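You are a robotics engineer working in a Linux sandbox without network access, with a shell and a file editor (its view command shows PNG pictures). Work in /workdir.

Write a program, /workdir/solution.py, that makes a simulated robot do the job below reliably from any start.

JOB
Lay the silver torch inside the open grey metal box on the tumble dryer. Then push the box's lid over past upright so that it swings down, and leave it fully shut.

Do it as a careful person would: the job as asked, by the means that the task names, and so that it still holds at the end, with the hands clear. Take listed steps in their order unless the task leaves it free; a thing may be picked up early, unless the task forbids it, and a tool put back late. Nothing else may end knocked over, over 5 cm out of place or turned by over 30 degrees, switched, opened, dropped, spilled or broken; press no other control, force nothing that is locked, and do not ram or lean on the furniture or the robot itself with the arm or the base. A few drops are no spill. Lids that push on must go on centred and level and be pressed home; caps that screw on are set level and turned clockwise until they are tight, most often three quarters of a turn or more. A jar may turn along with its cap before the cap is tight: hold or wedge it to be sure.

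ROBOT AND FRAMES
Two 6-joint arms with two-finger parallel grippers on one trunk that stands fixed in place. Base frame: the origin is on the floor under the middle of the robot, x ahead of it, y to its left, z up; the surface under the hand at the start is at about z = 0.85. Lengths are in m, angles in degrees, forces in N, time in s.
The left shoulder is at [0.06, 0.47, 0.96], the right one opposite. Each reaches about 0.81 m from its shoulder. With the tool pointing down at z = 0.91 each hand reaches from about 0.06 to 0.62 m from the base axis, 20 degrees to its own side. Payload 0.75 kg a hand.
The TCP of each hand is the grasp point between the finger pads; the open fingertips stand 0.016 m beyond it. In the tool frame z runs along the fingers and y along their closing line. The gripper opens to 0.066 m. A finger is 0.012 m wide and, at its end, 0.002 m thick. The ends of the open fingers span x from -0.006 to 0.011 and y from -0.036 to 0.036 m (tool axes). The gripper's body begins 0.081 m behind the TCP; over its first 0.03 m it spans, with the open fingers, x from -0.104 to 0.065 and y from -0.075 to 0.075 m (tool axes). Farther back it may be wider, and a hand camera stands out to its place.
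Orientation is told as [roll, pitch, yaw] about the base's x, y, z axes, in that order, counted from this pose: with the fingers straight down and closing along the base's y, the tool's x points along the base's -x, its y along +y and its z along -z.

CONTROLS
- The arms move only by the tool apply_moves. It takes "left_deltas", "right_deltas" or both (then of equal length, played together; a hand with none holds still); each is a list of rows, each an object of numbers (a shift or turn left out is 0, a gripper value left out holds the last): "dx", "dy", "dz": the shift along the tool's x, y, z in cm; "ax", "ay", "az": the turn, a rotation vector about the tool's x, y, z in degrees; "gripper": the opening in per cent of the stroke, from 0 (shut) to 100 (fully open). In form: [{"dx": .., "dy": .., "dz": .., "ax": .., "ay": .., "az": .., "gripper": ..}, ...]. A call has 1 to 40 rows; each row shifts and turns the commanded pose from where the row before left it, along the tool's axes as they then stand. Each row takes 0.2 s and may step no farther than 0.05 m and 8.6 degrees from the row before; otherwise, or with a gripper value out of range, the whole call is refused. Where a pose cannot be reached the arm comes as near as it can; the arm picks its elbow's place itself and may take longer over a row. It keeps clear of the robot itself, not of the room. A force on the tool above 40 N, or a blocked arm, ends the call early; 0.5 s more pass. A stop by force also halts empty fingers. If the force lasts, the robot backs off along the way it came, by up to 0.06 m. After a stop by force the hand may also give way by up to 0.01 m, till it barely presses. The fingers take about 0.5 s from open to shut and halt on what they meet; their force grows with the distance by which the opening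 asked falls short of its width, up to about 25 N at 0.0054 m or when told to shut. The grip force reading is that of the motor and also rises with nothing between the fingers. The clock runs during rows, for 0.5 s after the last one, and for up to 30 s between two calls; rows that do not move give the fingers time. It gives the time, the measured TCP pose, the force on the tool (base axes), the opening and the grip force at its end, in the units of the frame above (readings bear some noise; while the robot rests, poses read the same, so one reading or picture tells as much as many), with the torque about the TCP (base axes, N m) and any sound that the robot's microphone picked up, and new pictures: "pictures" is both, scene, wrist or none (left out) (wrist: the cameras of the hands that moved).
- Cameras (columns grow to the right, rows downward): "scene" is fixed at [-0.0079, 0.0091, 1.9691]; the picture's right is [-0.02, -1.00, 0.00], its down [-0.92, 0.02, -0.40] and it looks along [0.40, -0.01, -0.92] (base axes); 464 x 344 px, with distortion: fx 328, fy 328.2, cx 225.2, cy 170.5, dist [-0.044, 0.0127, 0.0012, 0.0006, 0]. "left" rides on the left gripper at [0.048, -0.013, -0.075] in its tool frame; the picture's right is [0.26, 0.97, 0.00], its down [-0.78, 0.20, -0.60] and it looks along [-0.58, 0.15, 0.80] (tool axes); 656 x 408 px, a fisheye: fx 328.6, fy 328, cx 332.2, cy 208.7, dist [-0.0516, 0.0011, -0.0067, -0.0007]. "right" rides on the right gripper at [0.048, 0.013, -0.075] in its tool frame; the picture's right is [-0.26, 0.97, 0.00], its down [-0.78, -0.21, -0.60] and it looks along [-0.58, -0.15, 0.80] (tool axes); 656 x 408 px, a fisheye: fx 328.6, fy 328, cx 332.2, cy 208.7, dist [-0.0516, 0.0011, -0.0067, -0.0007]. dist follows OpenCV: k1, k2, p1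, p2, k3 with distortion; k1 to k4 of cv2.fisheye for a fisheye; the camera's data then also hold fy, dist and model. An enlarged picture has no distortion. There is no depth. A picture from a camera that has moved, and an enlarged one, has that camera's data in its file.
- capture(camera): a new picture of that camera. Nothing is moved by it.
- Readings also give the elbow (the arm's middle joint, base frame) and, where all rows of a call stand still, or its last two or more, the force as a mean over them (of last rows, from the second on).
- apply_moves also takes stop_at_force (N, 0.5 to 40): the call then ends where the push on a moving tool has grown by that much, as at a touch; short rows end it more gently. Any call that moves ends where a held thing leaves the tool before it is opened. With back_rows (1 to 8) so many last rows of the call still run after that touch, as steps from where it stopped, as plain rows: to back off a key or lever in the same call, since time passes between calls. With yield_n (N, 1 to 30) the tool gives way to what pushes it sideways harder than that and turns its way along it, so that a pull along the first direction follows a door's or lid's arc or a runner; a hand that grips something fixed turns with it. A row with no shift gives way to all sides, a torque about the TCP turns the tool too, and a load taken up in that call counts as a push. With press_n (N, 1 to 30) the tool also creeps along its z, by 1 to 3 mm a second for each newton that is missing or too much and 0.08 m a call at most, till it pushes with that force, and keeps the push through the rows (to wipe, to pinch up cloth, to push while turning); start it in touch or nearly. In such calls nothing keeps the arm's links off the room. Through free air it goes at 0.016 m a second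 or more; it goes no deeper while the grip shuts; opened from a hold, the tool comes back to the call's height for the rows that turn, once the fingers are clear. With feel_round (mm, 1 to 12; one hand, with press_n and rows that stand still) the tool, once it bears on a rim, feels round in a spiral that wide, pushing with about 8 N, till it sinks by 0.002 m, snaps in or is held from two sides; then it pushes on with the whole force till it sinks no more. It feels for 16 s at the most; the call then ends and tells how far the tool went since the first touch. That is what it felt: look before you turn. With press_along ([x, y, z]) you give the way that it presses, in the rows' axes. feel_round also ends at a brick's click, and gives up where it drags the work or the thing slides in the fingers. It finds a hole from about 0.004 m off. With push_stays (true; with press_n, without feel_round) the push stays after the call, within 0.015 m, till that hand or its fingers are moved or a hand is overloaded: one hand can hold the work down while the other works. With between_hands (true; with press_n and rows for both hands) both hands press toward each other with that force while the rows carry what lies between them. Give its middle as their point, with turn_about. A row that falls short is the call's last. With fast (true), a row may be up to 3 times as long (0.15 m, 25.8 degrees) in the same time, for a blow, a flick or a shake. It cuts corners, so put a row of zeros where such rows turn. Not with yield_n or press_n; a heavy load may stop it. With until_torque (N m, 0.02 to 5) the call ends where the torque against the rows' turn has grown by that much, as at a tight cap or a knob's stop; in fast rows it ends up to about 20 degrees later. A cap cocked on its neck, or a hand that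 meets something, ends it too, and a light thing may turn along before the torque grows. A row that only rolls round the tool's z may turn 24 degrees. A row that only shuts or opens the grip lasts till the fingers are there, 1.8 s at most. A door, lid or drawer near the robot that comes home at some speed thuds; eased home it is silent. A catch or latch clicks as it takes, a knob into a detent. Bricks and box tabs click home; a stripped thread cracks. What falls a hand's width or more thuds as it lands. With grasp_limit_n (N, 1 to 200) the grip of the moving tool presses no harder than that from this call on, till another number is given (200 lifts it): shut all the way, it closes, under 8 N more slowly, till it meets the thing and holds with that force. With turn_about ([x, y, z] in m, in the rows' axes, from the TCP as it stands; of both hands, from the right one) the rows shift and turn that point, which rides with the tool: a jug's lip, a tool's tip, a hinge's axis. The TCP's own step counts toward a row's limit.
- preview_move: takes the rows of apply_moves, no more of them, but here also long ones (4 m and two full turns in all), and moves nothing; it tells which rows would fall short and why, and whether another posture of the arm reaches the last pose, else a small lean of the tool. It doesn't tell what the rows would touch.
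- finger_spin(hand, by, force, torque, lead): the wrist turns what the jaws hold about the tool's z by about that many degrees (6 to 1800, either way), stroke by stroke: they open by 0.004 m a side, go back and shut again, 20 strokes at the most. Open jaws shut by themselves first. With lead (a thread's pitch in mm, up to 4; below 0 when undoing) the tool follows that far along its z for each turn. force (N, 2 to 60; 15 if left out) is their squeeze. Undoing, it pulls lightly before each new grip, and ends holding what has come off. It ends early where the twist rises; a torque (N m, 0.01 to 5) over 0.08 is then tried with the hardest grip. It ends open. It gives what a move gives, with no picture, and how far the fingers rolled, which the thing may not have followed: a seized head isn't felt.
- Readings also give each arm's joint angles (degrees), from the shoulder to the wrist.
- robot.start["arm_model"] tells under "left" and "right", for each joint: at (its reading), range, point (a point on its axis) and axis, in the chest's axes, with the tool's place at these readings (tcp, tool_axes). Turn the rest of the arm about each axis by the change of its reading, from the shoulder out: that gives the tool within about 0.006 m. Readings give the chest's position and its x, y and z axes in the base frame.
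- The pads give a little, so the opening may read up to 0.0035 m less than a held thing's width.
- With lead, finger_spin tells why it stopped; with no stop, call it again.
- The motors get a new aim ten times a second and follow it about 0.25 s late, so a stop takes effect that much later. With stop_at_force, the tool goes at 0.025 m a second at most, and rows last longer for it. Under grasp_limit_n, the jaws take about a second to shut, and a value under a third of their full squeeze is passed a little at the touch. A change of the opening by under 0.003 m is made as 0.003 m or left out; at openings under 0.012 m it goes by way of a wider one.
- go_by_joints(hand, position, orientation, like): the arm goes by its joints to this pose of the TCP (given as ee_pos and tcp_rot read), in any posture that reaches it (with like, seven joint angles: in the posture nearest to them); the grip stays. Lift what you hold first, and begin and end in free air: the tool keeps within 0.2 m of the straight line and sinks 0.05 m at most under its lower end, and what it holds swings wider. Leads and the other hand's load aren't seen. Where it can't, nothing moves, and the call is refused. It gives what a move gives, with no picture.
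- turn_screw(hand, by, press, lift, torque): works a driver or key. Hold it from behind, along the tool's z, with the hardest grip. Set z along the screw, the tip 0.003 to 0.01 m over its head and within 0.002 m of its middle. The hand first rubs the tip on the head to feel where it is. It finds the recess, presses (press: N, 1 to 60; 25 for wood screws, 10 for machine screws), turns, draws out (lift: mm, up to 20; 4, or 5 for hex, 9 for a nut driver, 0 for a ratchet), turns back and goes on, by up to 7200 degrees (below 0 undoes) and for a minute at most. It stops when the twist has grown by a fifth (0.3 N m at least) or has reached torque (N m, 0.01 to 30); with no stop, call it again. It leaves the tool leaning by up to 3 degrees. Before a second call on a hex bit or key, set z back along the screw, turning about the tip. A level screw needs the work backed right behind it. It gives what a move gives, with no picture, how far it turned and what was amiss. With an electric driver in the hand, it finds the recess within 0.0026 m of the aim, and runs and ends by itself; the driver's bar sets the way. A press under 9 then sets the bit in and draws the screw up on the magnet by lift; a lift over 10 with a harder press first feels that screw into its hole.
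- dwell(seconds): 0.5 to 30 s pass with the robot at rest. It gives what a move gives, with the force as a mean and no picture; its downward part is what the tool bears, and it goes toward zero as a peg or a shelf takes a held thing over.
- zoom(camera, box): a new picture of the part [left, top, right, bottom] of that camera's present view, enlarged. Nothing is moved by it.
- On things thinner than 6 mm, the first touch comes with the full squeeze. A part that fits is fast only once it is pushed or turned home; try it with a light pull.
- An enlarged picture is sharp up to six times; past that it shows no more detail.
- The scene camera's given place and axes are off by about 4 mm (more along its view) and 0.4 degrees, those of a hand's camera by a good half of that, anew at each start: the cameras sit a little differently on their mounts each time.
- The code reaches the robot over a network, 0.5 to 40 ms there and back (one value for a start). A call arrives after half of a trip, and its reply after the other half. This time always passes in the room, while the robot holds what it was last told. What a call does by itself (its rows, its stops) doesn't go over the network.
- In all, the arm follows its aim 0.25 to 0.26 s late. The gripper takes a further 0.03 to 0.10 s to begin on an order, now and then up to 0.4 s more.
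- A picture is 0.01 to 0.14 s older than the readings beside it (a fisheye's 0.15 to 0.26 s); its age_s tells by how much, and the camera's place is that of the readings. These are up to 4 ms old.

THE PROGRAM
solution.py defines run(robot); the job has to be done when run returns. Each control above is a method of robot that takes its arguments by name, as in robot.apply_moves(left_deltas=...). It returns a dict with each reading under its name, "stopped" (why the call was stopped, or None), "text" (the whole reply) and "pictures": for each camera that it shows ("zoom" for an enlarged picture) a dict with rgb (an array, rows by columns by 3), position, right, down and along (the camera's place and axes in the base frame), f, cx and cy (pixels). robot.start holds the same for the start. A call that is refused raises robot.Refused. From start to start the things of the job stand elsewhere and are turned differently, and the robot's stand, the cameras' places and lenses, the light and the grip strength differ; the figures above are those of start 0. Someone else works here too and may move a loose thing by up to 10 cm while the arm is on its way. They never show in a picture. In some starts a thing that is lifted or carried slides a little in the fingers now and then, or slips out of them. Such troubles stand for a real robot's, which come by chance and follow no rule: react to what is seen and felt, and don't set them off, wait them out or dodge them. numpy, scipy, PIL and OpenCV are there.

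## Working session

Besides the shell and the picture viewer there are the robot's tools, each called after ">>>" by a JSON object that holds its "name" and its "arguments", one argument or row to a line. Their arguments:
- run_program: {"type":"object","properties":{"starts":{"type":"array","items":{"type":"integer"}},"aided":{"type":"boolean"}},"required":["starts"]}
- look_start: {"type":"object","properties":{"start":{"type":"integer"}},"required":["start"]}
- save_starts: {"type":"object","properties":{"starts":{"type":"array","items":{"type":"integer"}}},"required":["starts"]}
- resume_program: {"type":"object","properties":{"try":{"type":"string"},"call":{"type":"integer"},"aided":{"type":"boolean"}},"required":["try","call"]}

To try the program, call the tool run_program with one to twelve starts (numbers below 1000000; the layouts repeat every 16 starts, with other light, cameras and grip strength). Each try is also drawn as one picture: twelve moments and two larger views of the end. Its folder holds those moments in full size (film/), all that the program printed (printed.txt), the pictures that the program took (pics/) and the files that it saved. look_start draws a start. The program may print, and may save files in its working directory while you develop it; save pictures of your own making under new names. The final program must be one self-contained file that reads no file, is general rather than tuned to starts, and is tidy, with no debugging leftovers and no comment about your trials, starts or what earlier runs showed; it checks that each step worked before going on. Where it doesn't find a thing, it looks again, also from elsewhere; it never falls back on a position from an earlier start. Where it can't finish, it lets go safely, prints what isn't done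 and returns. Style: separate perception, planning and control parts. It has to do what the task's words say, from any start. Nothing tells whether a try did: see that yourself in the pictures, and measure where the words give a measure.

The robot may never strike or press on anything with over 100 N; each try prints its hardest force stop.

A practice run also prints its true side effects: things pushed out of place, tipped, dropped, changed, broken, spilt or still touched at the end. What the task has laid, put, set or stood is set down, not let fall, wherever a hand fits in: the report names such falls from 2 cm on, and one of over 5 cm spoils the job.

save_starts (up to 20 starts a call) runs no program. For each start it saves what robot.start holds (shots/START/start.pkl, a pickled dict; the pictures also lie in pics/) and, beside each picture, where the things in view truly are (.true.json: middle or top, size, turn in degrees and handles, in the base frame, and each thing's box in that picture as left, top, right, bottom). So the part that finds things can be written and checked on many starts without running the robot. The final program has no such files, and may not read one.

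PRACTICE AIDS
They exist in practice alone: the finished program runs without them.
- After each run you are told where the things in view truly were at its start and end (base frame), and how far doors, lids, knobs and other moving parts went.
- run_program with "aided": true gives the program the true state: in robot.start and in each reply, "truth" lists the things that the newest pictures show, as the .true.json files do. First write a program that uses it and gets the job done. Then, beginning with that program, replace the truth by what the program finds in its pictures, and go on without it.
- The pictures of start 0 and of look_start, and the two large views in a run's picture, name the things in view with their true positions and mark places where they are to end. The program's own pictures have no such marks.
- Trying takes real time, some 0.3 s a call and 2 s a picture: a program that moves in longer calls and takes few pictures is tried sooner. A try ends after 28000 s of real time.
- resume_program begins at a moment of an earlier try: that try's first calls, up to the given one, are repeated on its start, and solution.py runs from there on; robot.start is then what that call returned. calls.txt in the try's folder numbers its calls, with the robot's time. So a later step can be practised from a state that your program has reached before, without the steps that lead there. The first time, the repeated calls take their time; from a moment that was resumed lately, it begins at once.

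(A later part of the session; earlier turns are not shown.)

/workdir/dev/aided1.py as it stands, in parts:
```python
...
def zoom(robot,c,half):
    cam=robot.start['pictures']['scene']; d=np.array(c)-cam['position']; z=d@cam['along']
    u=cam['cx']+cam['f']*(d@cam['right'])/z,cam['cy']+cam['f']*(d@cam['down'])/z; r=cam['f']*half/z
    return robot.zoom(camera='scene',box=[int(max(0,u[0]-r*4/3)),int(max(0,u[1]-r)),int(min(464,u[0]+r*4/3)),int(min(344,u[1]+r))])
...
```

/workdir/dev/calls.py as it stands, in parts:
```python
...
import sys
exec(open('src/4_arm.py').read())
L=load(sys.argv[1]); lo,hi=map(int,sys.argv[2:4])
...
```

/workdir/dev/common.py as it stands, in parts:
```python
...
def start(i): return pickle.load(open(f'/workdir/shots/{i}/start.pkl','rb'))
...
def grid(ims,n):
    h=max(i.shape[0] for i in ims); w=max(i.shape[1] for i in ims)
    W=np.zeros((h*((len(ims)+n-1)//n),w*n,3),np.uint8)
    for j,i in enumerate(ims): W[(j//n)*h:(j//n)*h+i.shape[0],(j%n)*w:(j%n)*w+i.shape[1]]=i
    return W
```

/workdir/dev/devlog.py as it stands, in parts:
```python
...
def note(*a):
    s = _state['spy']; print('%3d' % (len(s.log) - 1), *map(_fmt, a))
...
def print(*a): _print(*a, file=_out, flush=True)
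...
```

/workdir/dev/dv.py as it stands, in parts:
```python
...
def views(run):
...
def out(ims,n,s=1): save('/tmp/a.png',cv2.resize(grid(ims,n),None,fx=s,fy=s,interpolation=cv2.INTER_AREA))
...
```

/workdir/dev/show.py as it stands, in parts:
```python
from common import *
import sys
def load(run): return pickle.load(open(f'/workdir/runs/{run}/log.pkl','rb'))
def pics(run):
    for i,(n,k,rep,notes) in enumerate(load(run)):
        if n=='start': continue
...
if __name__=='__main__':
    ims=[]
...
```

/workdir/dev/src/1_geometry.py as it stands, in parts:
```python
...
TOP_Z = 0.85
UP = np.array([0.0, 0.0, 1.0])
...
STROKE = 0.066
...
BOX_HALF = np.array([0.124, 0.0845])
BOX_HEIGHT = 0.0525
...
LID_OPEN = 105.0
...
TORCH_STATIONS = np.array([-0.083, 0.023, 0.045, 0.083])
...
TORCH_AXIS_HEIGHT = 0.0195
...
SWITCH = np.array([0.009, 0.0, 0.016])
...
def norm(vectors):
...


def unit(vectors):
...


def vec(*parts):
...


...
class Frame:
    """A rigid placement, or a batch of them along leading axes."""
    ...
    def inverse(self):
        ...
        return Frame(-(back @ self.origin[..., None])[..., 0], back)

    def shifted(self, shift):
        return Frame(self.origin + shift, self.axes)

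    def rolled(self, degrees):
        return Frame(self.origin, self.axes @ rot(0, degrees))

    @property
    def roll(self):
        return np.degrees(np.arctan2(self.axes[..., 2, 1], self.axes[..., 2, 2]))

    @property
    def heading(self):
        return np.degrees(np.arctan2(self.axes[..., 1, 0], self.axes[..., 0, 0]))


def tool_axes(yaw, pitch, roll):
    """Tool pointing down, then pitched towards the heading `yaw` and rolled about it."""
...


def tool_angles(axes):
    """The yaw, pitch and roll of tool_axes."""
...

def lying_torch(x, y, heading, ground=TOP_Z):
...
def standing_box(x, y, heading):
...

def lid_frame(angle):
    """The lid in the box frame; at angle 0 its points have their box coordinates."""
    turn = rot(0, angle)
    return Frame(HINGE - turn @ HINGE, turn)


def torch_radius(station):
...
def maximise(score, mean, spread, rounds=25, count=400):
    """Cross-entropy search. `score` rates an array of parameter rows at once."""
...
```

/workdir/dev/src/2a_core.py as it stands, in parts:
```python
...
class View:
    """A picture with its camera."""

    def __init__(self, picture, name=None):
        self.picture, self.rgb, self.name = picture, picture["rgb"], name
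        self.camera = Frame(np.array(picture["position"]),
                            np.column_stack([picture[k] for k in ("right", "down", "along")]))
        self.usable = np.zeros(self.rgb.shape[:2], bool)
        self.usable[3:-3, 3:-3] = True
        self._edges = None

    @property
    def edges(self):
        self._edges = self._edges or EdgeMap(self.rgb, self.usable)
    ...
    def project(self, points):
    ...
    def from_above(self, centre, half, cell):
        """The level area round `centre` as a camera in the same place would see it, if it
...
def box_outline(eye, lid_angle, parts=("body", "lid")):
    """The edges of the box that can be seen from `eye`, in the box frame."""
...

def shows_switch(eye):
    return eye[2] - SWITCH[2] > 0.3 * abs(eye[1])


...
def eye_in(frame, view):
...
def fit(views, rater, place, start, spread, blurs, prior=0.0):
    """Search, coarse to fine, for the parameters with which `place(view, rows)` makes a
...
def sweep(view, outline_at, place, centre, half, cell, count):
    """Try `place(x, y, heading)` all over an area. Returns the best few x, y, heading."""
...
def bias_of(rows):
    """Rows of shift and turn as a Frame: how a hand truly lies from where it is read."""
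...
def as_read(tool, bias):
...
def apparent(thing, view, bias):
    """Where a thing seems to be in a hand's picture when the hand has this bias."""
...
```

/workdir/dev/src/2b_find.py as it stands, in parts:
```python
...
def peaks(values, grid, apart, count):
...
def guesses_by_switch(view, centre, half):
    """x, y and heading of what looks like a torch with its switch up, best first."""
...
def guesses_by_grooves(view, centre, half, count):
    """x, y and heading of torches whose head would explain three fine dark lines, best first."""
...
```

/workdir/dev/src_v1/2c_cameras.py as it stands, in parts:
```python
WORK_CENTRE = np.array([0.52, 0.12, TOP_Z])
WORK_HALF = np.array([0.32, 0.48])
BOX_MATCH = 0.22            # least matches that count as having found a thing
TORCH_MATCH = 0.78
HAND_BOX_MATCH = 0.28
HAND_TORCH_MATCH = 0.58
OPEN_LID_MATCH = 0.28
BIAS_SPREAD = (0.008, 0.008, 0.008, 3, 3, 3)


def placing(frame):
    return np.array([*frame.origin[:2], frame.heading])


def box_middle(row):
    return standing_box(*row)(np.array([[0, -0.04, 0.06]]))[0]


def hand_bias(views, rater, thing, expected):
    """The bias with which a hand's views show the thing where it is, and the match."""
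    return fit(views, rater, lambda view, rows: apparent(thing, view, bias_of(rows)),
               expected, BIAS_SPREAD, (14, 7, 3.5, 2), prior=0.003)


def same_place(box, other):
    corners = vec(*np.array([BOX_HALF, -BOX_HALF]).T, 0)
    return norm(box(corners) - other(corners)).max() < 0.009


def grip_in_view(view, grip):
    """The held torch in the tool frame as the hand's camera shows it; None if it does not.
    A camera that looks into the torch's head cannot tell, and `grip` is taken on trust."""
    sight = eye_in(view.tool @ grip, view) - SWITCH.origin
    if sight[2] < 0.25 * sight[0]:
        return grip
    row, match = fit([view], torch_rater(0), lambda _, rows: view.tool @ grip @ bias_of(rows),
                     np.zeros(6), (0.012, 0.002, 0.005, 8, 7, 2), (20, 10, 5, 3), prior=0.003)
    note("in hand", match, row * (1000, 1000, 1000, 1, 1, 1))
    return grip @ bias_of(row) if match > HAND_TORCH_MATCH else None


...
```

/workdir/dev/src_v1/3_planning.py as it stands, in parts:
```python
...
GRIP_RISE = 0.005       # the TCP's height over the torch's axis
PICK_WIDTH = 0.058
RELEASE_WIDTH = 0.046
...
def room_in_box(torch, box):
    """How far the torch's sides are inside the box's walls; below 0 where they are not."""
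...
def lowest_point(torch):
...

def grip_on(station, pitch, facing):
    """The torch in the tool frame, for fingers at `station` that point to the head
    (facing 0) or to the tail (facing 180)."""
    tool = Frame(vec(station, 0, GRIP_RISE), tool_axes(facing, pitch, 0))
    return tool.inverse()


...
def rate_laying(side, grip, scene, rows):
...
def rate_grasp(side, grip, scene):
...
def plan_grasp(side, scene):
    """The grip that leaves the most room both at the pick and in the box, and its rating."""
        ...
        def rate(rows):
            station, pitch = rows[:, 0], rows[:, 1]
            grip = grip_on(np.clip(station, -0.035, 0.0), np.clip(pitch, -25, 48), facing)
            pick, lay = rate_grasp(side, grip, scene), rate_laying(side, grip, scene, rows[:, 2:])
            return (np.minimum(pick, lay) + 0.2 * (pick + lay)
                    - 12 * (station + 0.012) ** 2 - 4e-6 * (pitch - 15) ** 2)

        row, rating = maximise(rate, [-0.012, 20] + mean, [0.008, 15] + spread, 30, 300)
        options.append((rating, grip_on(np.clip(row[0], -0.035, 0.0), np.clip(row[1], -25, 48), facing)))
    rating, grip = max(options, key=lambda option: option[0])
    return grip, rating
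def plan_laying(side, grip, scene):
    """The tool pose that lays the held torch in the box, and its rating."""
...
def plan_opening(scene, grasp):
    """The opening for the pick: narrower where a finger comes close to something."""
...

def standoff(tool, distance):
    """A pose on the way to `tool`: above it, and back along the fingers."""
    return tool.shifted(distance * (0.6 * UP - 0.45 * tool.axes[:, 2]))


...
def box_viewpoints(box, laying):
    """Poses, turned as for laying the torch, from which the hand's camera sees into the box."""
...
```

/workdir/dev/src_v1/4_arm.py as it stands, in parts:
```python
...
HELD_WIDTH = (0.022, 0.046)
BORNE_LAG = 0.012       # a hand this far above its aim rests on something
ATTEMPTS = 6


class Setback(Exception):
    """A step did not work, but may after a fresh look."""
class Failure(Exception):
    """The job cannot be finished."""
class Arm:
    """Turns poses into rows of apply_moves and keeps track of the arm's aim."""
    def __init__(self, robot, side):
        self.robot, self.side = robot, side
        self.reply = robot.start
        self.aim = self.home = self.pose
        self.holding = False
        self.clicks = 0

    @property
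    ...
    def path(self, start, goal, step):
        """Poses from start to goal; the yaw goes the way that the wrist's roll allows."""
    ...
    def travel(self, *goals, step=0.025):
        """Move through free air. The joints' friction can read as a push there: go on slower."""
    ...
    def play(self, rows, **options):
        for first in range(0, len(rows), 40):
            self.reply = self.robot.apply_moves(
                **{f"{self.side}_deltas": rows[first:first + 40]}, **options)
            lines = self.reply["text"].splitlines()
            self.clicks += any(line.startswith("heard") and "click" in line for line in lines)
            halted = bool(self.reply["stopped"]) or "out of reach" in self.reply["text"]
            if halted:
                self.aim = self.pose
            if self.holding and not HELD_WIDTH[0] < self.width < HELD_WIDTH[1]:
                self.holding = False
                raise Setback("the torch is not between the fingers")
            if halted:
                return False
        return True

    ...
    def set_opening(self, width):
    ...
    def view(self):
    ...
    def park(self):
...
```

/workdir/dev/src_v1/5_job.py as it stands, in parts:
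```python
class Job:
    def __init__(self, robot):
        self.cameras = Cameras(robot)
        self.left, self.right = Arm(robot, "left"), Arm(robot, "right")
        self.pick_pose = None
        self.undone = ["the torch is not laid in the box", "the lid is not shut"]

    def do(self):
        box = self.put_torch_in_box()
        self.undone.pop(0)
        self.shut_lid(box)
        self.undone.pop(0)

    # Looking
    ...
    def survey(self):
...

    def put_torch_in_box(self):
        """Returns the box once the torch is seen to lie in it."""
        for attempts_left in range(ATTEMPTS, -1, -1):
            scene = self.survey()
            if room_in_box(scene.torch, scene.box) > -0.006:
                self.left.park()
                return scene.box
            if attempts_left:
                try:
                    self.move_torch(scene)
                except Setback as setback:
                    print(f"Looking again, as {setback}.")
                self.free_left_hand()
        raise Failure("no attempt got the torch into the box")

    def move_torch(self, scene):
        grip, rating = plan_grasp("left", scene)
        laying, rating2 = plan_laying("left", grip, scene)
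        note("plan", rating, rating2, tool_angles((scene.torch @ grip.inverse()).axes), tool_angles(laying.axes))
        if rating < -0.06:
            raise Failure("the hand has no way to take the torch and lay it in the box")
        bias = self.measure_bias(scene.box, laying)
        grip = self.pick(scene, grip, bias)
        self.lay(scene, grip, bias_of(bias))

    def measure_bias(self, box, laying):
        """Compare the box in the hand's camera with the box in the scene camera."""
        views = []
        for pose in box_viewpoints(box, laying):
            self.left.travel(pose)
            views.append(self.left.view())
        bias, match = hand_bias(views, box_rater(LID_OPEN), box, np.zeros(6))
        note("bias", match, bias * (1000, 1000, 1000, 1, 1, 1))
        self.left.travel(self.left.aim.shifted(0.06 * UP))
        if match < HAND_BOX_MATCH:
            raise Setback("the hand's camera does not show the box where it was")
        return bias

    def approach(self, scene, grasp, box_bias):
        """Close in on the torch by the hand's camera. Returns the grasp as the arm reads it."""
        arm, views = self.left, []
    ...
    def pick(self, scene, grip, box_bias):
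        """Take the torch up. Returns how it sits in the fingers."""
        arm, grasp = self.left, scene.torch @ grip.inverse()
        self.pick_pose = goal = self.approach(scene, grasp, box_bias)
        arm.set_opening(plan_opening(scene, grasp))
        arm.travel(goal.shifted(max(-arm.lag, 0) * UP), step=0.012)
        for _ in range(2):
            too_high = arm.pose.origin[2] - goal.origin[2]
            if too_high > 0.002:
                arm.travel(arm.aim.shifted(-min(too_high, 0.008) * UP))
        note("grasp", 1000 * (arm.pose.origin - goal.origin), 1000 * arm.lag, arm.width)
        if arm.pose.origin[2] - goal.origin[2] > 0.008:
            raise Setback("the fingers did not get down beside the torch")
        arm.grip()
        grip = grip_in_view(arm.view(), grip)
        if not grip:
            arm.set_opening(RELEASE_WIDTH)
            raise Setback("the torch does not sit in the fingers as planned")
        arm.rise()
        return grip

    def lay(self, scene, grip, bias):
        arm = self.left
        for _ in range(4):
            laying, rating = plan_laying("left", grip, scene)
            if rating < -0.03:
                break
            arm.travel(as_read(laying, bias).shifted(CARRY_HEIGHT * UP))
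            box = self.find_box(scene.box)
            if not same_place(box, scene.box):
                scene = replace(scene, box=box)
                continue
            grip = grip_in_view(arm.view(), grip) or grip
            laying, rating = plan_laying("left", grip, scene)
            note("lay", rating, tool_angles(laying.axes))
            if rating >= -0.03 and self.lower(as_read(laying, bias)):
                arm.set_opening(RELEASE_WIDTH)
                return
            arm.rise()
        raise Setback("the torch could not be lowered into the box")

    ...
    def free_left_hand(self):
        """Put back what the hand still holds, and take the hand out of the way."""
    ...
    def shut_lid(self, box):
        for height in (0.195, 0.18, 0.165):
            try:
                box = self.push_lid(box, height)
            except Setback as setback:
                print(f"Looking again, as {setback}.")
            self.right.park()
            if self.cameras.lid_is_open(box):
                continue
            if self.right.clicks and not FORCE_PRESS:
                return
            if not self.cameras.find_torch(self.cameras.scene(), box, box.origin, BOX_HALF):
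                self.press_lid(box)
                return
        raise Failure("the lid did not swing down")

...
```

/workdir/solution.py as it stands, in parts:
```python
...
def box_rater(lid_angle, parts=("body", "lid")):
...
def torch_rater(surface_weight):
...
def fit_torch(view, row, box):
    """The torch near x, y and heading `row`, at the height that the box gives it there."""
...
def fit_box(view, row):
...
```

```bash
cd /workdir/dev; cat >> src/2b_find.py <<'E'
def changed_places(before, after, centre, half):
    """Up to three places where two pictures from one camera differ, the plainest first."""
    (old, grid), (new, _) = (view.from_above(centre, half, 0.004) for view in (before, after))
    change = new.edges.light - old.edges.light
    change = np.clip(np.abs(change - np.median(change)) - 0.03, 0, 0.15) * new.usable
    change = cv2.GaussianBlur(change.astype(np.float32), (0, 0), 8)
    return [grid[at] for at in peaks(change, grid, 0.1, 3) if change[at] > 0.008]


E
cat > t28.py <<'E'
from dv import *
import os
RUNS=sorted(os.path.basename(p) for p in glob.glob('/workdir/runs/00[89]_*'))
for run in RUNS:
    first=None; n=0
    for tag,v,T in views(run):
        if tag=='start': first=v
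        if tag.startswith('scene<survey'):
            n+=1
            if n>3: break
            c=WORK_CENTRE+TORCH_AXIS_HEIGHT*UP
            (old, grid), (new, _) = (view.from_above(c, WORK_HALF, 0.004) for view in (first, v))
            change = new.edges.light - old.edges.light
            change = np.clip(np.abs(change - np.median(change)) - 0.03, 0, 0.15) * new.usable
            change = cv2.GaussianBlur(change.astype(np.float32), (0, 0), 8)
            print(run[-3:],n,np.round(T['torch'].origin[:2],2),[(np.round(grid[a][:2],2).tolist(),round(float(change[a]),3),int(1000*norm(grid[a][:2]-T['torch'].origin[:2]))) for a in peaks(change,grid,0.1,4)])
E
python t28.py
```

```text
200 1 [0.4  0.13] [([0.24, -0.03], 0.005, 219), ([0.29, 0.4], 0.004, 288), ([0.33, 0.02], 0.003, 128), ([0.61, 0.16], 0.001, 213)]
200 2 [0.48 0.17] [([0.46, 0.15], 0.119, 23), ([0.38, 0.09], 0.09, 122), ([0.54, 0.21], 0.072, 77), ([0.37, 0.19], 0.013, 109)]
200 3 [ 0.48 -0.07] [([0.4, 0.12], 0.101, 206), ([0.46, -0.04], 0.089, 32), ([0.55, -0.1], 0.062, 72), ([0.46, 0.2], 0.053, 272)]
203 1 [0.47 0.11] [([0.32, -0.04], 0.004, 212), ([0.3, 0.4], 0.002, 338), ([0.22, -0.04], 0.002, 287), ([0.4, 0.42], 0.001, 322)]
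203 2 [ 0.55 -0.07] [([0.46, 0.1], 0.092, 191), ([0.53, -0.05], 0.091, 24), ([0.61, -0.11], 0.062, 77), ([0.56, 0.1], 0.049, 167)]
204 1 [0.45 0.16] [([0.24, 0.55], 0.0, 448), ([0.25, 0.02], 0.0, 246), ([0.2, -0.29], 0.0, 516), ([0.34, 0.55], 0.0, 410)]
204 2 [0.51 0.  ] [([0.5, 0.13], 0.095, 128), ([0.54, 0.0], 0.073, 27), ([0.42, 0.2], 0.065, 215), ([0.44, 0.0], 0.047, 73)]
205 1 [0.41 0.24] [([0.2, -0.36], 0.002, 626), ([0.26, -0.28], 0.001, 531), ([0.2, 0.01], 0.0, 307), ([0.32, -0.36], 0.0, 597)]
205 2 [0.51 0.04] [([0.46, 0.25], 0.087, 212), ([0.41, 0.08], 0.087, 105), ([0.38, -0.07], 0.081, 164), ([0.36, 0.22], 0.074, 229)]
206 1 [0.49 0.14] [([0.3, 0.01], 0.005, 227), ([0.37, -0.33], 0.004, 483), ([0.35, 0.55], 0.002, 437), ([0.2, 0.03], 0.002, 307)]
206 2 [0.5  0.22] [([0.55, 0.22], 0.096, 50), ([0.49, 0.14], 0.086, 76), ([0.59, 0.13], 0.047, 125), ([0.4, 0.1], 0.034, 158)]
206 3 [ 0.53 -0.03] [([0.59, -0.05], 0.093, 65), ([0.54, 0.14], 0.084, 171), ([0.5, -0.01], 0.079, 37), ([0.45, 0.1], 0.075, 153)]
207 1 [0.48 0.12] [([0.2, -0.32], 0.001, 522), ([0.38, 0.08], 0.0, 113), ([0.29, -0.36], 0.0, 516), ([0.2, 0.08], 0.0, 283)]
207 2 [0.5  0.12] [([0.46, 0.12], 0.054, 34), ([0.57, 0.11], 0.041, 70), ([0.37, 0.15], 0.006, 134), ([0.51, 0.03], 0.003, 84)]
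207 3 [0.5  0.12] [([0.46, 0.12], 0.054, 34), ([0.57, 0.11], 0.041, 70), ([0.37, 0.15], 0.006, 134), ([0.51, 0.03], 0.003, 84)]
208 1 [0.38 0.19] [([0.24, -0.02], 0.006, 244), ([0.34, 0.5], 0.003, 308), ([0.55, 0.11], 0.002, 193), ([0.26, 0.56], 0.002, 384)]
208 2 [0.41 0.13] [([0.42, 0.18], 0.125, 56), ([0.42, 0.08], 0.076, 44), ([0.39, 0.28], 0.07, 153), ([0.33, 0.14], 0.02, 84)]
208 3 [ 0.41 -0.02] [([0.39, 0.23], 0.102, 253), ([0.47, -0.01], 0.077, 63), ([0.37, -0.01], 0.073, 40), ([0.38, 0.13], 0.063, 155)]
209 1 [0.38 0.33] [([0.25, 0.09], 0.001, 273), ([0.25, 0.19], 0.0, 193), ([0.26, -0.36], 0.0, 692), ([0.2, -0.0], 0.0, 373)]
209 2 [0.45 0.  ] [([0.37, 0.32], 0.099, 329), ([0.49, 0.01], 0.07, 42), ([0.38, 0.01], 0.067, 74), ([0.45, 0.38], 0.062, 380)]
209 3 [0.45 0.  ] [([0.37, 0.32], 0.098, 329), ([0.49, 0.01], 0.07, 42), ([0.38, 0.01], 0.066, 74), ([0.45, 0.38], 0.062, 380)]
210 1 [0.5  0.32] [([0.31, -0.32], 0.001, 666), ([0.26, 0.48], 0.001, 283), ([0.31, -0.04], 0.0, 408), ([0.39, 0.53], 0.0, 234)]
210 2 [0.55 0.04] [([0.49, 0.3], 0.107, 264), ([0.61, 0.02], 0.072, 60), ([0.5, 0.05], 0.071, 54), ([0.52, 0.39], 0.064, 355)]
211 1 [0.53 0.33] [([0.29, -0.26], 0.01, 642), ([0.27, 0.56], 0.007, 345), ([0.26, 0.02], 0.007, 413), ([0.33, -0.36], 0.006, 716)]
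211 2 [0.57 0.27] [([0.55, 0.31], 0.113, 46), ([0.58, 0.4], 0.086, 138), ([0.56, 0.21], 0.073, 59), ([0.2, 0.6], 0.031, 499)]
211 3 [0.57 0.1 ] [([0.65, 0.31], 0.11, 224), ([0.57, 0.37], 0.108, 272), ([0.73, 0.25], 0.101, 217), ([0.53, 0.28], 0.079, 185)]
212 1 [0.4  0.09] [([0.26, -0.01], 0.003, 170), ([0.2, 0.45], 0.002, 409), ([0.37, 0.49], 0.002, 396), ([0.27, 0.52], 0.002, 449)]
212 2 [ 0.46 -0.01] [([0.4, 0.02], 0.108, 66), ([0.38, -0.17], 0.106, 178), ([0.42, 0.12], 0.096, 137), ([0.48, -0.17], 0.091, 157)]
213 1 [0.37 0.2 ] [([0.2, 0.6], 0.001, 439), ([0.26, -0.01], 0.001, 238), ([0.37, 0.54], 0.0, 340), ([0.23, 0.5], 0.0, 340)]
213 2 [ 0.44 -0.07] [([0.39, 0.19], 0.111, 259), ([0.37, -0.03], 0.089, 79), ([0.5, -0.07], 0.085, 56), ([0.36, 0.28], 0.052, 359)]
214 1 [0.48 0.31] [([0.28, -0.33], 0.008, 668), ([0.21, 0.54], 0.007, 354), ([0.37, 0.52], 0.006, 239), ([0.23, 0.03], 0.005, 374)]
214 2 [0.47 0.25] [([0.52, 0.3], 0.12, 68), ([0.44, 0.23], 0.092, 33), ([0.58, 0.38], 0.053, 168), ([0.2, 0.6], 0.039, 444)]
214 3 [0.52 0.16] [([0.52, 0.18], 0.099, 25), ([0.53, 0.34], 0.092, 181), ([0.45, 0.28], 0.077, 138), ([0.57, 0.09], 0.065, 81)]
215 1 [0.37 0.28] [([0.2, 0.21], 0.008, 186), ([0.43, 0.6], 0.002, 322), ([0.2, 0.11], 0.001, 244), ([0.2, 0.31], 0.0, 172)]
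215 2 [0.45 0.05] [([0.35, 0.28], 0.091, 250), ([0.4, 0.05], 0.064, 49), ([0.44, 0.32], 0.057, 269), ([0.5, 0.05], 0.038, 51)]
```

```bash
cd /workdir; cut -c1-200 runs/009_start211/out.txt; ls runs/009_start211; cd dev; python - <<'E'
from dv import *
ims=[v.rgb for tag,v,T in views('009_start211') if tag.startswith(('scene<survey','view<pick','view<approach','view<lay'))]
out([cv2.resize(i,(464,344)) for i in ims],3)
L=load('009_start211')
for i,(n,k,rep,notes) in enumerate(L):
    for x in rep.get('truth',[]):
        if 'bowl' in x['name'] or 'basket' in x['name']: print(i,x['name'],x.get('centre'),x.get('top'))
E
```

```text
      TRUE 0 torch [0.531, 0.332, 0.872, 68.0, 0.0]
      TRUE 0 cash box [0.545, 0.091, 0.854, 180.0, 0.0]
  2 box 0.403 [0.550 0.097 -0.091]
  4 torch 0.708 1.35 [0.537 0.338 68.5]
  5 plan 0.0355 0.0283 [68.5 23.7 0.0] [-0.1 23.8 -0.1]
  9 bias 0.417 [-2.1 14.5 1.6 -1.4 3.5 4.1]
 13 box 0.398 [0.550 0.097 -0.094]
 15 look 0.753 [1.3 14.0 0.3 -2.7 1.1 3.7]
      TRUE 16 torch [0.571, 0.266, 0.872, 61.0, 0.0]
 17 look 0.0171 [2.5 13.5 -0.5 -2.0 2.0 3.4]
Looking again, as the hand's camera does not show the torch where it was.
 22 box 0.4 [0.550 0.097 -0.094]
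 24 torch 0.59 1.17 [0.577 0.271 63.2]
 25 plan 0.0115 0.0282 [63.2 24.0 0.0] [-0.1 23.9 -0.0]
 29 bias 0.399 [-1.3 13.7 1.6 -1.1 3.5 4.2]
 33 box 0.338 [0.551 0.096 -0.236]
 35 look 0.714 [5.4 11.3 0.2 -1.5 2.6 4.8]
 37 look 0.688 [3.9 14.9 0.3 -3.4 1.2 5.8]
 41 grasp [-0.139 -0.926 7.4] 3.08 0.0581
 44 in hand 0.676 [2.6 -1.4 -5.9 -1.7 0.2 1.1]
      TRUE 45 torch [0.573, 0.265, 0.947, 61.0, 3.0]
      TRUE 46 torch [0.554, 0.1, 0.949, -2.0, 8.0]
      TRUE 48 torch [0.554, 0.1, 0.951, -2.0, 8.0]
 48 box 0.334 [0.550 0.097 -0.015]
 49 in hand 0.676 [-1.9 -0.6 -0.5 1.0 6.3 -0.4]
 49 lay 0.0265 [-0.6 29.0 -0.3]
      TRUE 50 torch [0.569, 0.096, 0.957, -2.0, 4.0]
      TRUE 51 torch [0.569, 0.101, 0.914, -1.0, 3.0]
      TRUE 52 torch [0.569, 0.101, 0.904, -1.0, 3.0]
      TRUE 53 torch [0.57, 0.101, 0.894, -1.0, 3.0]
      TRUE 54 torch [0.57, 0.101, 0.888, -1.0, 3.0]
      TRUE 55 torch [0.57, 0.102, 0.881, -1.0, 3.0]
      TRUE 56 torch [0.57, 0.102, 0.877, -1.0, 3.0]
      TRUE 57 torch [0.572, 0.102, 0.876, -1.0, 3.0]
 58 down -11 14.8 0.029
      TRUE 59 torch [0.573, 0.1, 0.876, -1.0, 0.0]
      TRUE 63 cash box [0.545, 0.092, 0.854, -180.0, 0.0]
 64 box 0.398 [0.550 0.096 -0.068]
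 66 torch 0.523 1.14 [0.577 0.106 -1.3]
 71 open lid 0.394
 73 box 0.399 [0.551 0.097 0.140]
   ! 76 147.8 None ['heard: click'] ['move', '<genexpr>', 'travel', 'push_lid']
 81 open lid 0.149
The torch is in the box and the lid is shut.
calls.txt
film
film.png
log.pkl
out.txt
pics
printed.txt
solution.py
6 peg basket [0.7, 0.28, 0.886] None
7 peg basket [0.7, 0.28, 0.886] None
8 peg basket [0.7, 0.28, 0.886] None
9 peg basket [0.7, 0.28, 0.886] None
10 peg basket [0.7, 0.28, 0.886] None
11 peg basket [0.7, 0.28, 0.886] None
12 peg basket [0.7, 0.28, 0.886] None
13 peg basket [0.7, 0.28, 0.886] None
14 peg basket [0.7, 0.28, 0.886] None
15 peg basket [0.7, 0.28, 0.886] None
16 peg basket [0.7, 0.28, 0.886] None
17 peg basket [0.7, 0.28, 0.886] None
18 peg basket [0.7, 0.28, 0.886] None
26 peg basket [0.7, 0.28, 0.886] None
27 peg basket [0.7, 0.28, 0.886] None
28 peg basket [0.7, 0.28, 0.886] None
29 peg basket [0.7, 0.28, 0.886] None
30 peg basket [0.7, 0.28, 0.886] None
31 peg basket [0.7, 0.28, 0.886] None
32 peg basket [0.7, 0.28, 0.886] None
33 peg basket [0.7, 0.28, 0.886] None
34 peg basket [0.7, 0.28, 0.886] None
35 peg basket [0.7, 0.28, 0.886] None
36 peg basket [0.7, 0.28, 0.886] None
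37 peg basket [0.7, 0.28, 0.886] None
38 peg basket [0.7, 0.28, 0.886] None
39 peg basket [0.7, 0.28, 0.886] None
40 peg basket [0.7, 0.28, 0.886] None
41 peg basket [0.7, 0.28, 0.886] None
42 peg basket [0.7, 0.28, 0.886] None
43 peg basket [0.7, 0.28, 0.886] None
44 peg basket [0.7, 0.28, 0.886] None
45 peg basket [0.713, 0.273, 0.886] None
46 peg basket [0.713, 0.273, 0.886] None
47 peg basket [0.713, 0.273, 0.886] None
48 peg basket [0.713, 0.273, 0.886] None
49 peg basket [0.713, 0.273, 0.886] None
50 peg basket [0.713, 0.273, 0.886] None
51 peg basket [0.713, 0.273, 0.886] None
52 peg basket [0.713, 0.273, 0.886] None
53 peg basket [0.713, 0.273, 0.886] None
54 peg basket [0.713, 0.273, 0.886] None
55 peg basket [0.713, 0.273, 0.886] None
56 peg basket [0.713, 0.273, 0.886] None
57 peg basket [0.713, 0.273, 0.886] None
58 peg basket [0.713, 0.273, 0.886] None
59 peg basket [0.713, 0.273, 0.886] None
60 peg basket [0.713, 0.273, 0.886] None
76 peg basket [0.713, 0.273, 0.886] None
77 peg basket [0.713, 0.273, 0.886] None
```

View /tmp/a.png

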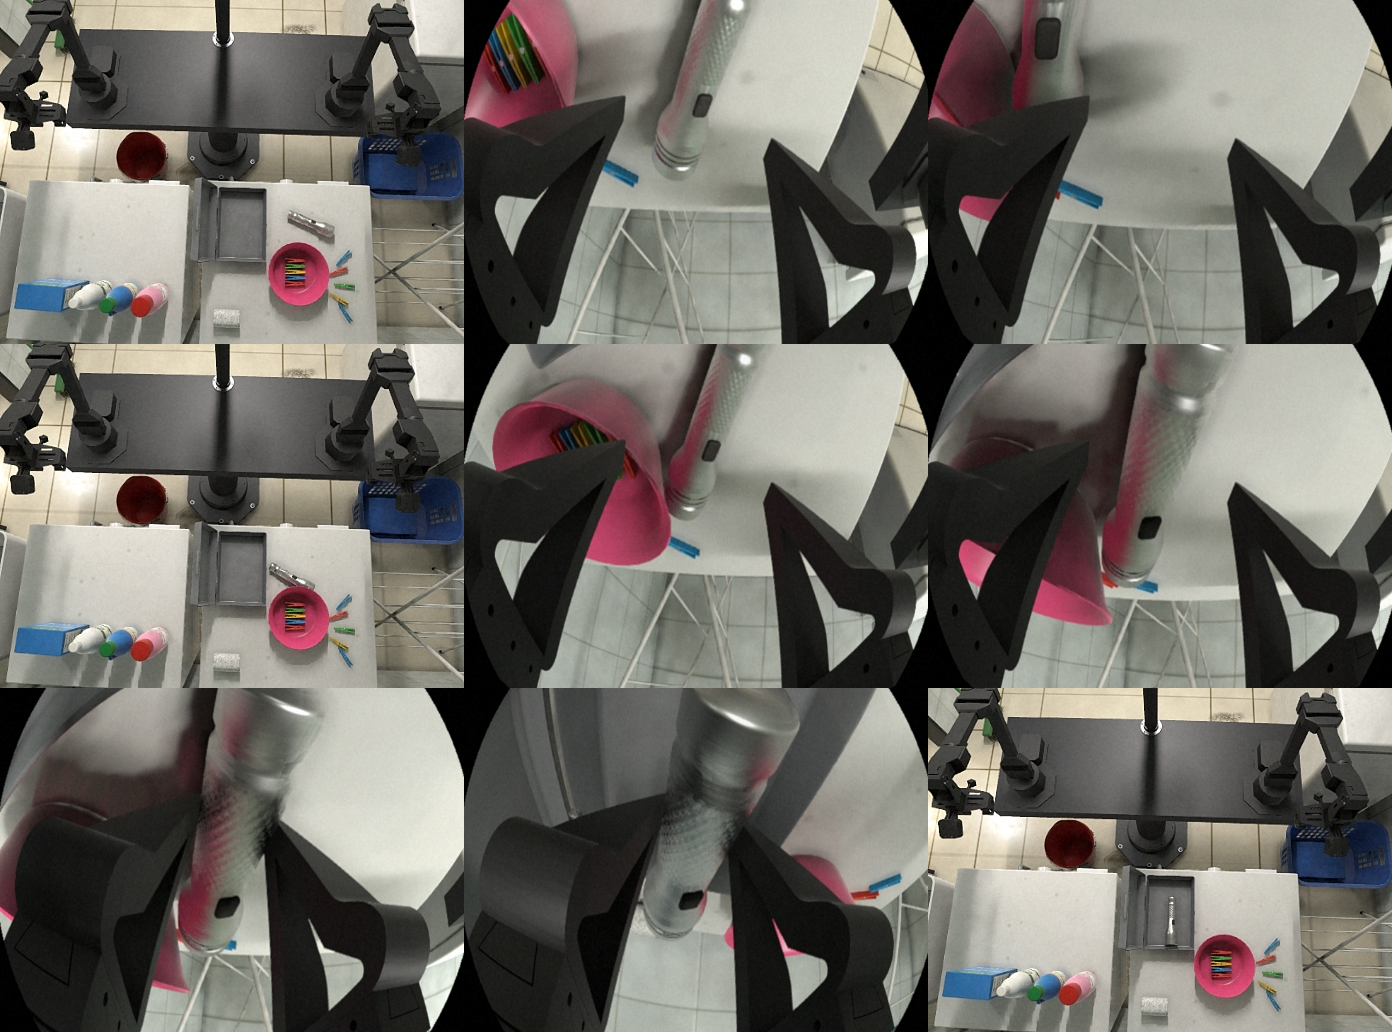

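```bash
cd /workdir/dev; python - <<'E'
def sub(path, old, new):
    s=open(path).read(); assert s.count(old)==1,(path,old,s.count(old)); open(path,'w').write(s.replace(old,new))
c='src/2a_core.py'
sub(c,'''    """A picture with its camera."""

    def __init__(self, picture, name=None):
        self.picture, self.rgb, self.name = picture, picture["rgb"], name
''','''    """A picture with its camera. An enlarged picture knows the whole that it is part of."""

    def __init__(self, picture, name=None, whole=None):
        self.picture, self.rgb = picture, picture["rgb"]
        self.name, self.whole = name, whole or self
''')
sub(c,'''def shows_switch(eye):
    return eye[2] - SWITCH[2] > 0.3 * abs(eye[1])
''','''def shows_switch(eye, within=73):
    return abs(np.degrees(np.arctan2(eye[1], eye[2] - SWITCH[2]))) < within
''')
sub('src/1_geometry.py','''def lid_frame(angle):''','''def placing(frame):
    return np.array([*frame.origin[:2], frame.heading])


def lid_frame(angle):''')
open('src/2c_cameras.py','w').write('''WORK_CENTRE = np.array([0.52, 0.12, TOP_Z])
WORK_HALF = np.array([0.32, 0.48])
BOX_MATCH = 0.22            # least matches that count as having found a thing
TORCH_MATCH = 0.6
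SURE_TORCH_MATCH = 0.9
HAND_BOX_MATCH = 0.28
HAND_TORCH_MATCH = 0.28
OPEN_LID_MATCH = 0.28
BIAS_SPREAD = (0.008, 0.008, 0.008, 3, 3, 3)


def box_middle(row):
    return standing_box(*row)(np.array([[0, -0.04, 0.06]]))[0]


def same_place(box, other):
    corners = vec(*np.array([BOX_HALF, -BOX_HALF]).T, 0)
    return norm(box(corners) - other(corners)).max() < 0.009


def bias_by_box(views, box):
    """The bias with which a hand's views show the box where it is; None if they do not."""
    row, match = fit(views, box_rater(LID_OPEN), lambda view, rows: apparent(box, view, bias_of(rows)),
                     np.zeros(6), BIAS_SPREAD, (14, 7, 3.5, 2), prior=0.003)
    note("bias", match, row * (1000, 1000, 1000, 1, 1, 1))
    return bias_of(row) if match > HAND_BOX_MATCH else None


def fit_torch_by_hand(views, place, start, spread):
    """The parameters with which `place` puts the torch into a hand's views, or None."""
    blurs = (16, 8, 4, 2.5)
    fits = [fit(views, torch_rater(grooves=0.5), place, start, spread, blurs[first:], prior=0.003)
            for first in range(3)]
    row, match = max(fits, key=lambda result: result[1])
    switch_in_sight = all(shows_switch(eye_in(place(view, row), view), 45) for view in views)
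    note("by hand", len(row), match, switch_in_sight, row * ([1000] * 3 + [1] * (len(row) - 3)))
    return row if match > HAND_TORCH_MATCH + 0.28 * switch_in_sight else None


def bias_by_torch(views, torch, shift):
    """The bias, close to `shift`, with which a hand's views show the torch where it is."""
    row = fit_torch_by_hand(
        views, lambda view, rows: apparent(torch.rolled(rows[..., 6]), view, bias_of(rows)),
        (*shift, 0, 0, 0, 0), (*BIAS_SPREAD, 10))
    return None if row is None else bias_of(row)


def grip_in_view(view, grip):
    """The held torch in the tool frame, corrected by the hand's camera where that can tell."""
    eye = eye_in(view.tool @ grip, view)
    looks_into_head = norm(eye[1:]) - SWITCH[2] < 0.25 * (eye[0] - SWITCH[0])
    row = None if looks_into_head else fit_torch_by_hand(
        [view], lambda _, rows: view.tool @ grip @ bias_of(rows),
        np.zeros(6), (0.012, 0.002, 0.005, 12, 7, 2))
    return grip if row is None else grip @ bias_of(row)


class Cameras:
    """Takes pictures and finds things in them; each find is checked in a close-up."""

    def __init__(self, robot):
        self.robot = robot
        self.first_scene = View(robot.start["pictures"]["scene"], "scene")

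    def scene(self):
        return View(self.robot.capture(camera="scene")["pictures"]["scene"], "scene")

    def close_up(self, view, centre, radius):
        whole = view.whole
        reach = radius * whole.camera.axes[:, :2] @ (4 / 3, 1)
        size = np.array(whole.usable.shape[::-1])
        low = np.clip(whole.project(centre - reach), 0, size - 24)
        high = np.clip(whole.project(centre + reach), low + 24, size)
        reply = self.robot.zoom(camera=whole.name, box=[int(value) for value in (*low, *high)])
        return View(reply["pictures"]["zoom"], whole.name, whole)

    def find_box(self, view, seen_before=None):
        """The open box, or None."""
        guesses = sweep(view, lambda eye: box_outline(eye, LID_OPEN), standing_box,
                        WORK_CENTRE + BOX_HEIGHT * UP, WORK_HALF, 0.005, 4)
        guesses += [placing(seen_before)] if seen_before else []
        _, row = max((fit_box(view, guess) for guess in guesses), key=lambda result: result[0])
        match, row = fit_box(self.close_up(view, box_middle(row), 0.19), row)
        box = standing_box(*row)
        note("box", match, row)
        confirmed = seen_before and same_place(box, seen_before)
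        return box if match > (0.75 if confirmed else 1) * BOX_MATCH else None

    def likely_places(self, view):
        """Where the torch may be: where the scene has changed, or something looks like it."""
        if view.name == "scene":
            yield from changed_places(self.first_scene, view, WORK_CENTRE + TORCH_AXIS_HEIGHT * UP, WORK_HALF)
        for row in guesses_by_switch(view, WORK_CENTRE, WORK_HALF)[:5]:
            yield lying_torch(*row).origin
        if view is not view.whole or view.name != "scene":
            for row in guesses_by_grooves(view, WORK_CENTRE, WORK_HALF, 2):
                yield lying_torch(*row).origin

    def torch_near(self, view, place, box):
        """The match and frame of what looks most like the torch in a close-up of this place."""
        near, half = self.close_up(view, place, 0.125), (0.15, 0.15)
        guesses = guesses_by_grooves(near, place, half, 2) + guesses_by_switch(near, place, half)[:3]
        match, torch = max((fit_torch(near, row, box) for row in guesses), key=lambda result: result[0])
        note("torch", match, placing(torch), torch.roll, torch.origin[2], 'at', place)
        return match, torch

    def find_torch(self, view, box):
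        """The torch, or None. Places are tried until one leaves no doubt."""
        best_match, best, tried = TORCH_MATCH, None, []
        for place in self.likely_places(view):
            while all(norm(place - other) > 0.05 for other in tried):
                tried.append(place)
                match, torch = self.torch_near(view, place, box)
                if match > best_match:
                    best_match, best, place = match, torch, torch.origin
            if best_match > SURE_TORCH_MATCH:
                break
        return best

    def lid_is_open(self, box):
        view = self.close_up(self.scene(), box_middle(placing(box)), 0.19)
        _, match = fit([view], box_rater(LID_OPEN, ("lid",)), lambda _, rows: standing_box(*rows.T),
                       placing(box), (0.004, 0.004, 0.5), (1.5,))
        note("open lid", match)
        return match > OPEN_LID_MATCH


''')
p='src/3_planning.py'
sub(p,'''def grip_on(station, pitch, facing):
    """The torch in the tool frame, for fingers at `station` that point to the head
    (facing 0) or to the tail (facing 180)."""
    tool = Frame(vec(station, 0, GRIP_RISE), tool_axes(facing, pitch, 0))
    return tool.inverse()
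''','''def grip_on(torch, facing, rows):
    """The torch in the tool frame, for fingers that point to the head (facing 0) or to the tail
    (facing 180). Rows: their station, their pitch, and their lean round the torch."""
    station, pitch, lean = np.clip(rows, *GRIP_LIMITS).T
    rise = GRIP_RISE + 0.0003 * np.abs(lean)
    tool = Frame(vec(station, 0, rise), tool_axes(facing, pitch, 0))
    return tool.inverse().rolled(torch.roll - lean)
''')
sub(p,'''PICK_WIDTH = 0.058''','''GRIP_LIMITS = ((-0.035, -25, -20), (0.0, 48, 20))
PICK_WIDTH = 0.058''')
sub(p,'''            station, pitch = rows[:, 0], rows[:, 1]
            grip = grip_on(np.clip(station, -0.035, 0.0), np.clip(pitch, -25, 48), facing)
            pick, lay = rate_grasp(side, grip, scene), rate_laying(side, grip, scene, rows[:, 2:])
            return (np.minimum(pick, lay) + 0.2 * (pick + lay)
                    - 12 * (station + 0.012) ** 2 - 4e-6 * (pitch - 15) ** 2)

        row, rating = maximise(rate, [-0.012, 20] + mean, [0.008, 15] + spread, 30, 300)
        options.append((rating, grip_on(np.clip(row[0], -0.035, 0.0), np.clip(row[1], -25, 48), facing)))
''','''            grip = grip_on(scene.torch, facing, rows[:, :3])
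            pick, lay = rate_grasp(side, grip, scene), rate_laying(side, grip, scene, rows[:, 3:])
            awkward = (rows[:, :3] - (-0.012, 15, 0)) ** 2 @ (12, 4e-6, 4e-5)
            return np.minimum(pick, lay) + 0.2 * (pick + lay) - awkward

        row, rating = maximise(rate, [-0.012, 20, 0] + mean, [0.008, 15, 6] + spread, 30, 300)
        options.append((rating, grip_on(scene.torch, facing, row[:3])))
''')
sub(p,'''def standoff(tool, distance):''','''def way_out(scene):
    """The level shift that draws the torch from under the rim of something taller."""
    stations = np.linspace(*TORCH_STATIONS[[0, -1]], 12)
    points, shift = scene.torch(vec(stations, 0, 0)), np.zeros(3)
    for x, y, radius, height in scene.clutter:
        away = (points - (x, y, 0)) * (1, 1, 0)
        overlap = radius + torch_radius(stations) + 0.005 - norm(away)
        if height > 2 * TORCH_AXIS_HEIGHT:
            shift += np.clip(overlap.max(), 0, 0.035) * unit(away[overlap.argmax()])
    return shift


def standoff(tool, distance):''')
a='src/4_arm.py'
sub(a,'''BORNE_LAG''','''HELD_FORCE = 8.0
BORNE_LAG''')
sub(a,'''    @property
    def lag(self):''','''    @property
    def grips_torch(self):
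        squeezing = self.reply[f"{self.side}_finger_force"] > HELD_FORCE
        return squeezing and HELD_WIDTH[0] < self.width < HELD_WIDTH[1]

    @property
    def lag(self):''')
sub(a,'''            if self.holding and not HELD_WIDTH[0] < self.width < HELD_WIDTH[1]:''','''            if self.holding and not self.grips_torch:''')
sub(a,'''        self.holding = False
        self.play([{"gripper": 100 * width / STROKE}, {"dx": 0.0}, {"dx": 0.0}])
''','''        """A stop halts the fingers, so the order is given again after one."""
        self.holding = False
        for _ in range(3):
            if self.play([{"gripper": 100 * width / STROKE}, {"dx": 0.0}, {"dx": 0.0}]):
                return
            self.travel(self.aim.shifted(0.002 * UP))
''')
j='src/5_job.py'
s=open(j).read()
a=s.index("    def put_torch_in_box"); b=s.index("    def lay(self")
s=s[:a]+'''    def put_torch_in_box(self):
        """Returns the box once the torch is seen in it. One that fell in is laid afresh."""
        for attempts_left in range(ATTEMPTS, -1, -1):
            scene = self.survey()
            inside = room_in_box(scene.torch, scene.box) > -0.006 and lowest_point(scene.torch) < TOP_Z + 0.01
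            if inside and not self.dropped:
                return scene.box
            grip, rating = plan_grasp("left", scene)
            note("plan", rating, tool_angles((scene.torch @ grip.inverse()).axes), len(scene.clutter))
            if not attempts_left or rating < HOPELESS:
                break
            try:
                self.move_torch(scene, grip)
            except Setback as setback:
                print(f"Looking again, as {setback}.")
            self.free_left_hand()
        if not inside:
            raise Failure("the hand could not get the torch into the box")
        self.undone.append("the torch fell into the box and could not be laid afresh")
        return scene.box

    def move_torch(self, scene, grip):
        bias = self.measure_bias(scene.box, plan_laying("left", grip, scene)[0])
        self.pick(scene, scene.torch @ grip.inverse(), bias)
        self.dropped = True
        grip = grip_in_view(self.left.view(), grip)
        self.left.travel(self.left.aim.shifted(way_out(scene) + 0.015 * UP), step=0.01)
        self.left.rise()
        self.lay(scene, grip, bias)
        self.dropped = False

    def measure_bias(self, box, laying):
        """Compare the box in the hand's camera with the box in the scene camera."""
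        views = []
        for pose in box_viewpoints(box, laying):
            self.left.travel(pose)
            views.append(self.left.view())
        self.left.travel(self.left.aim.shifted(0.06 * UP))
        bias = bias_by_box(views, box)
        if not bias:
            raise Setback("the hand's camera does not show the box where it was")
        return bias

    def approach(self, scene, grasp, box_bias):
        """Close in on the torch by the hand's camera. Returns the grasp as the arm reads it."""
        arm, views = self.left, []
        bias = Frame(box_bias.origin, np.eye(3))
        arm.travel(standoff(as_read(grasp, bias), 0.17))
        if not same_place(self.find_box(scene.box), scene.box):
            raise Setback("the box has been moved")
        for distance in (0.09, 0.045):
            arm.travel(standoff(as_read(grasp, bias), distance))
            views.append(arm.view())
            bias = bias_by_torch(views, scene.torch, box_bias.origin)
            if not bias:
                raise Setback("the hand's camera does not show the torch where it was")
        return as_read(grasp, bias)

    def pick(self, scene, grasp, box_bias):
        arm = self.left
        self.pick_pose = goal = self.approach(scene, grasp, box_bias)
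        arm.set_opening(plan_opening(scene, grasp))
        arm.travel(goal.shifted(max(-arm.lag, 0) * UP), step=0.012)
        for _ in range(2):
            too_high = arm.pose.origin[2] - goal.origin[2]
            if too_high > 0.003:
                arm.travel(arm.aim.shifted(-min(too_high, 0.008) * UP))
        note("grasp", 1000 * (arm.pose.origin - goal.origin), 1000 * arm.lag, arm.width)
        if arm.pose.origin[2] - goal.origin[2] > 0.008:
            raise Setback("the fingers did not get down beside the torch")
        if arm.lag > 0.003:
            arm.travel(arm.aim.shifted(arm.lag * UP))
        arm.grip()
        note("gripped", 1000 * (arm.pose.origin - goal.origin), arm.width, arm.reply["left_finger_force"])

'''+s[b:]
s=s.replace("""            grip = grip_in_view(arm.view(), grip) or grip
""","""            grip = grip_in_view(arm.view(), grip)
""")
s=s.replace("""        self.pick_pose = None
""","""        self.pick_pose = None
        self.dropped = False
""")
s=s.replace("""        self.undone.pop(0)
        self.shut_lid(box)
""","""        self.undone.pop(0)
        self.left.park()
        self.shut_lid(box)
""")
s=s.replace("""            if not self.cameras.find_torch(self.cameras.scene(), box, box.origin, BOX_HALF):
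""","""            if self.cameras.torch_near(self.cameras.scene(), box.origin, box)[0] < SURE_TORCH_MATCH:
""")
open(j,'w').write(s)
sub('src/4_arm.py',"ATTEMPTS = 6\n","ATTEMPTS = 6\nHOPELESS = -0.06        # a plan rated below this is not tried\n")
E
cat > drophook.py <<'E'

_play = Arm.play
_drop = {}
def _dropping_play(self, rows, **options):
    if 'rng' not in _drop:
        _drop['rng'] = np.random.default_rng(int(self.robot.start['pictures']['scene']['rgb'].astype(int).sum()))
        _drop['left'] = 1
    if self.holding and _drop['left'] and len(rows) > 10:
        _drop['left'] -= 1
        k = int(_drop['rng'].integers(1, min(len(rows), 40) - 3))
        note('FORCED DROP at row', k, 'of', len(rows))
        rows = rows[:k] + [dict(rows[k], gripper=70)] + rows[k + 1:k + 4] + [{'gripper': 0}]
    return _play(self, rows, **options)
Arm.play = _dropping_play
E
cat build.sh; cat src/*.py devlog.py drophook.py > ../solution.py; python -c "import sys; sys.path.insert(0,'..'); import solution"; rm -f out.txt; cat tplan.py
```

```text
cd /workdir/dev; cat src/*.py $1 devlog.py > ../solution.py; python -m pyflakes ../solution.py 2>/dev/null || python -m py_compile ../solution.py
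from dv import *
import dv,sys
dv.REACH=float(sys.argv[1])
for i in range(16):
    v,T=shot(i); b=T['box'].origin
    S=Scene(T['box'],T['torch'],[(b[0]+0.155,b[1]+0.19,0.095,0.075)])
    grip,r=plan_grasp('left',S); lay,r2=plan_laying('left',grip,S); g=S.torch@grip.inverse()
    fi,bo,ca=(g(p) for p in hand_outline(PICK_WIDTH))
    print(i,'pick %d cam %d'%(1000*clearance(np.vstack([fi,bo,ca]),S),1000*torch_clearance(ca,S.torch)),np.round(tool_angles(g.axes)[:2]),'lay %d room %d'%(1000*clearance(lay(np.vstack(hand_outline(RELEASE_WIDTH))),S),1000*room_in_box(lay@grip,S.box)),np.round(tool_angles(lay.axes)),'%.3f %.3f'%(norm(wrist_offset('left',g)),norm(wrist_offset('left',lay))))
```

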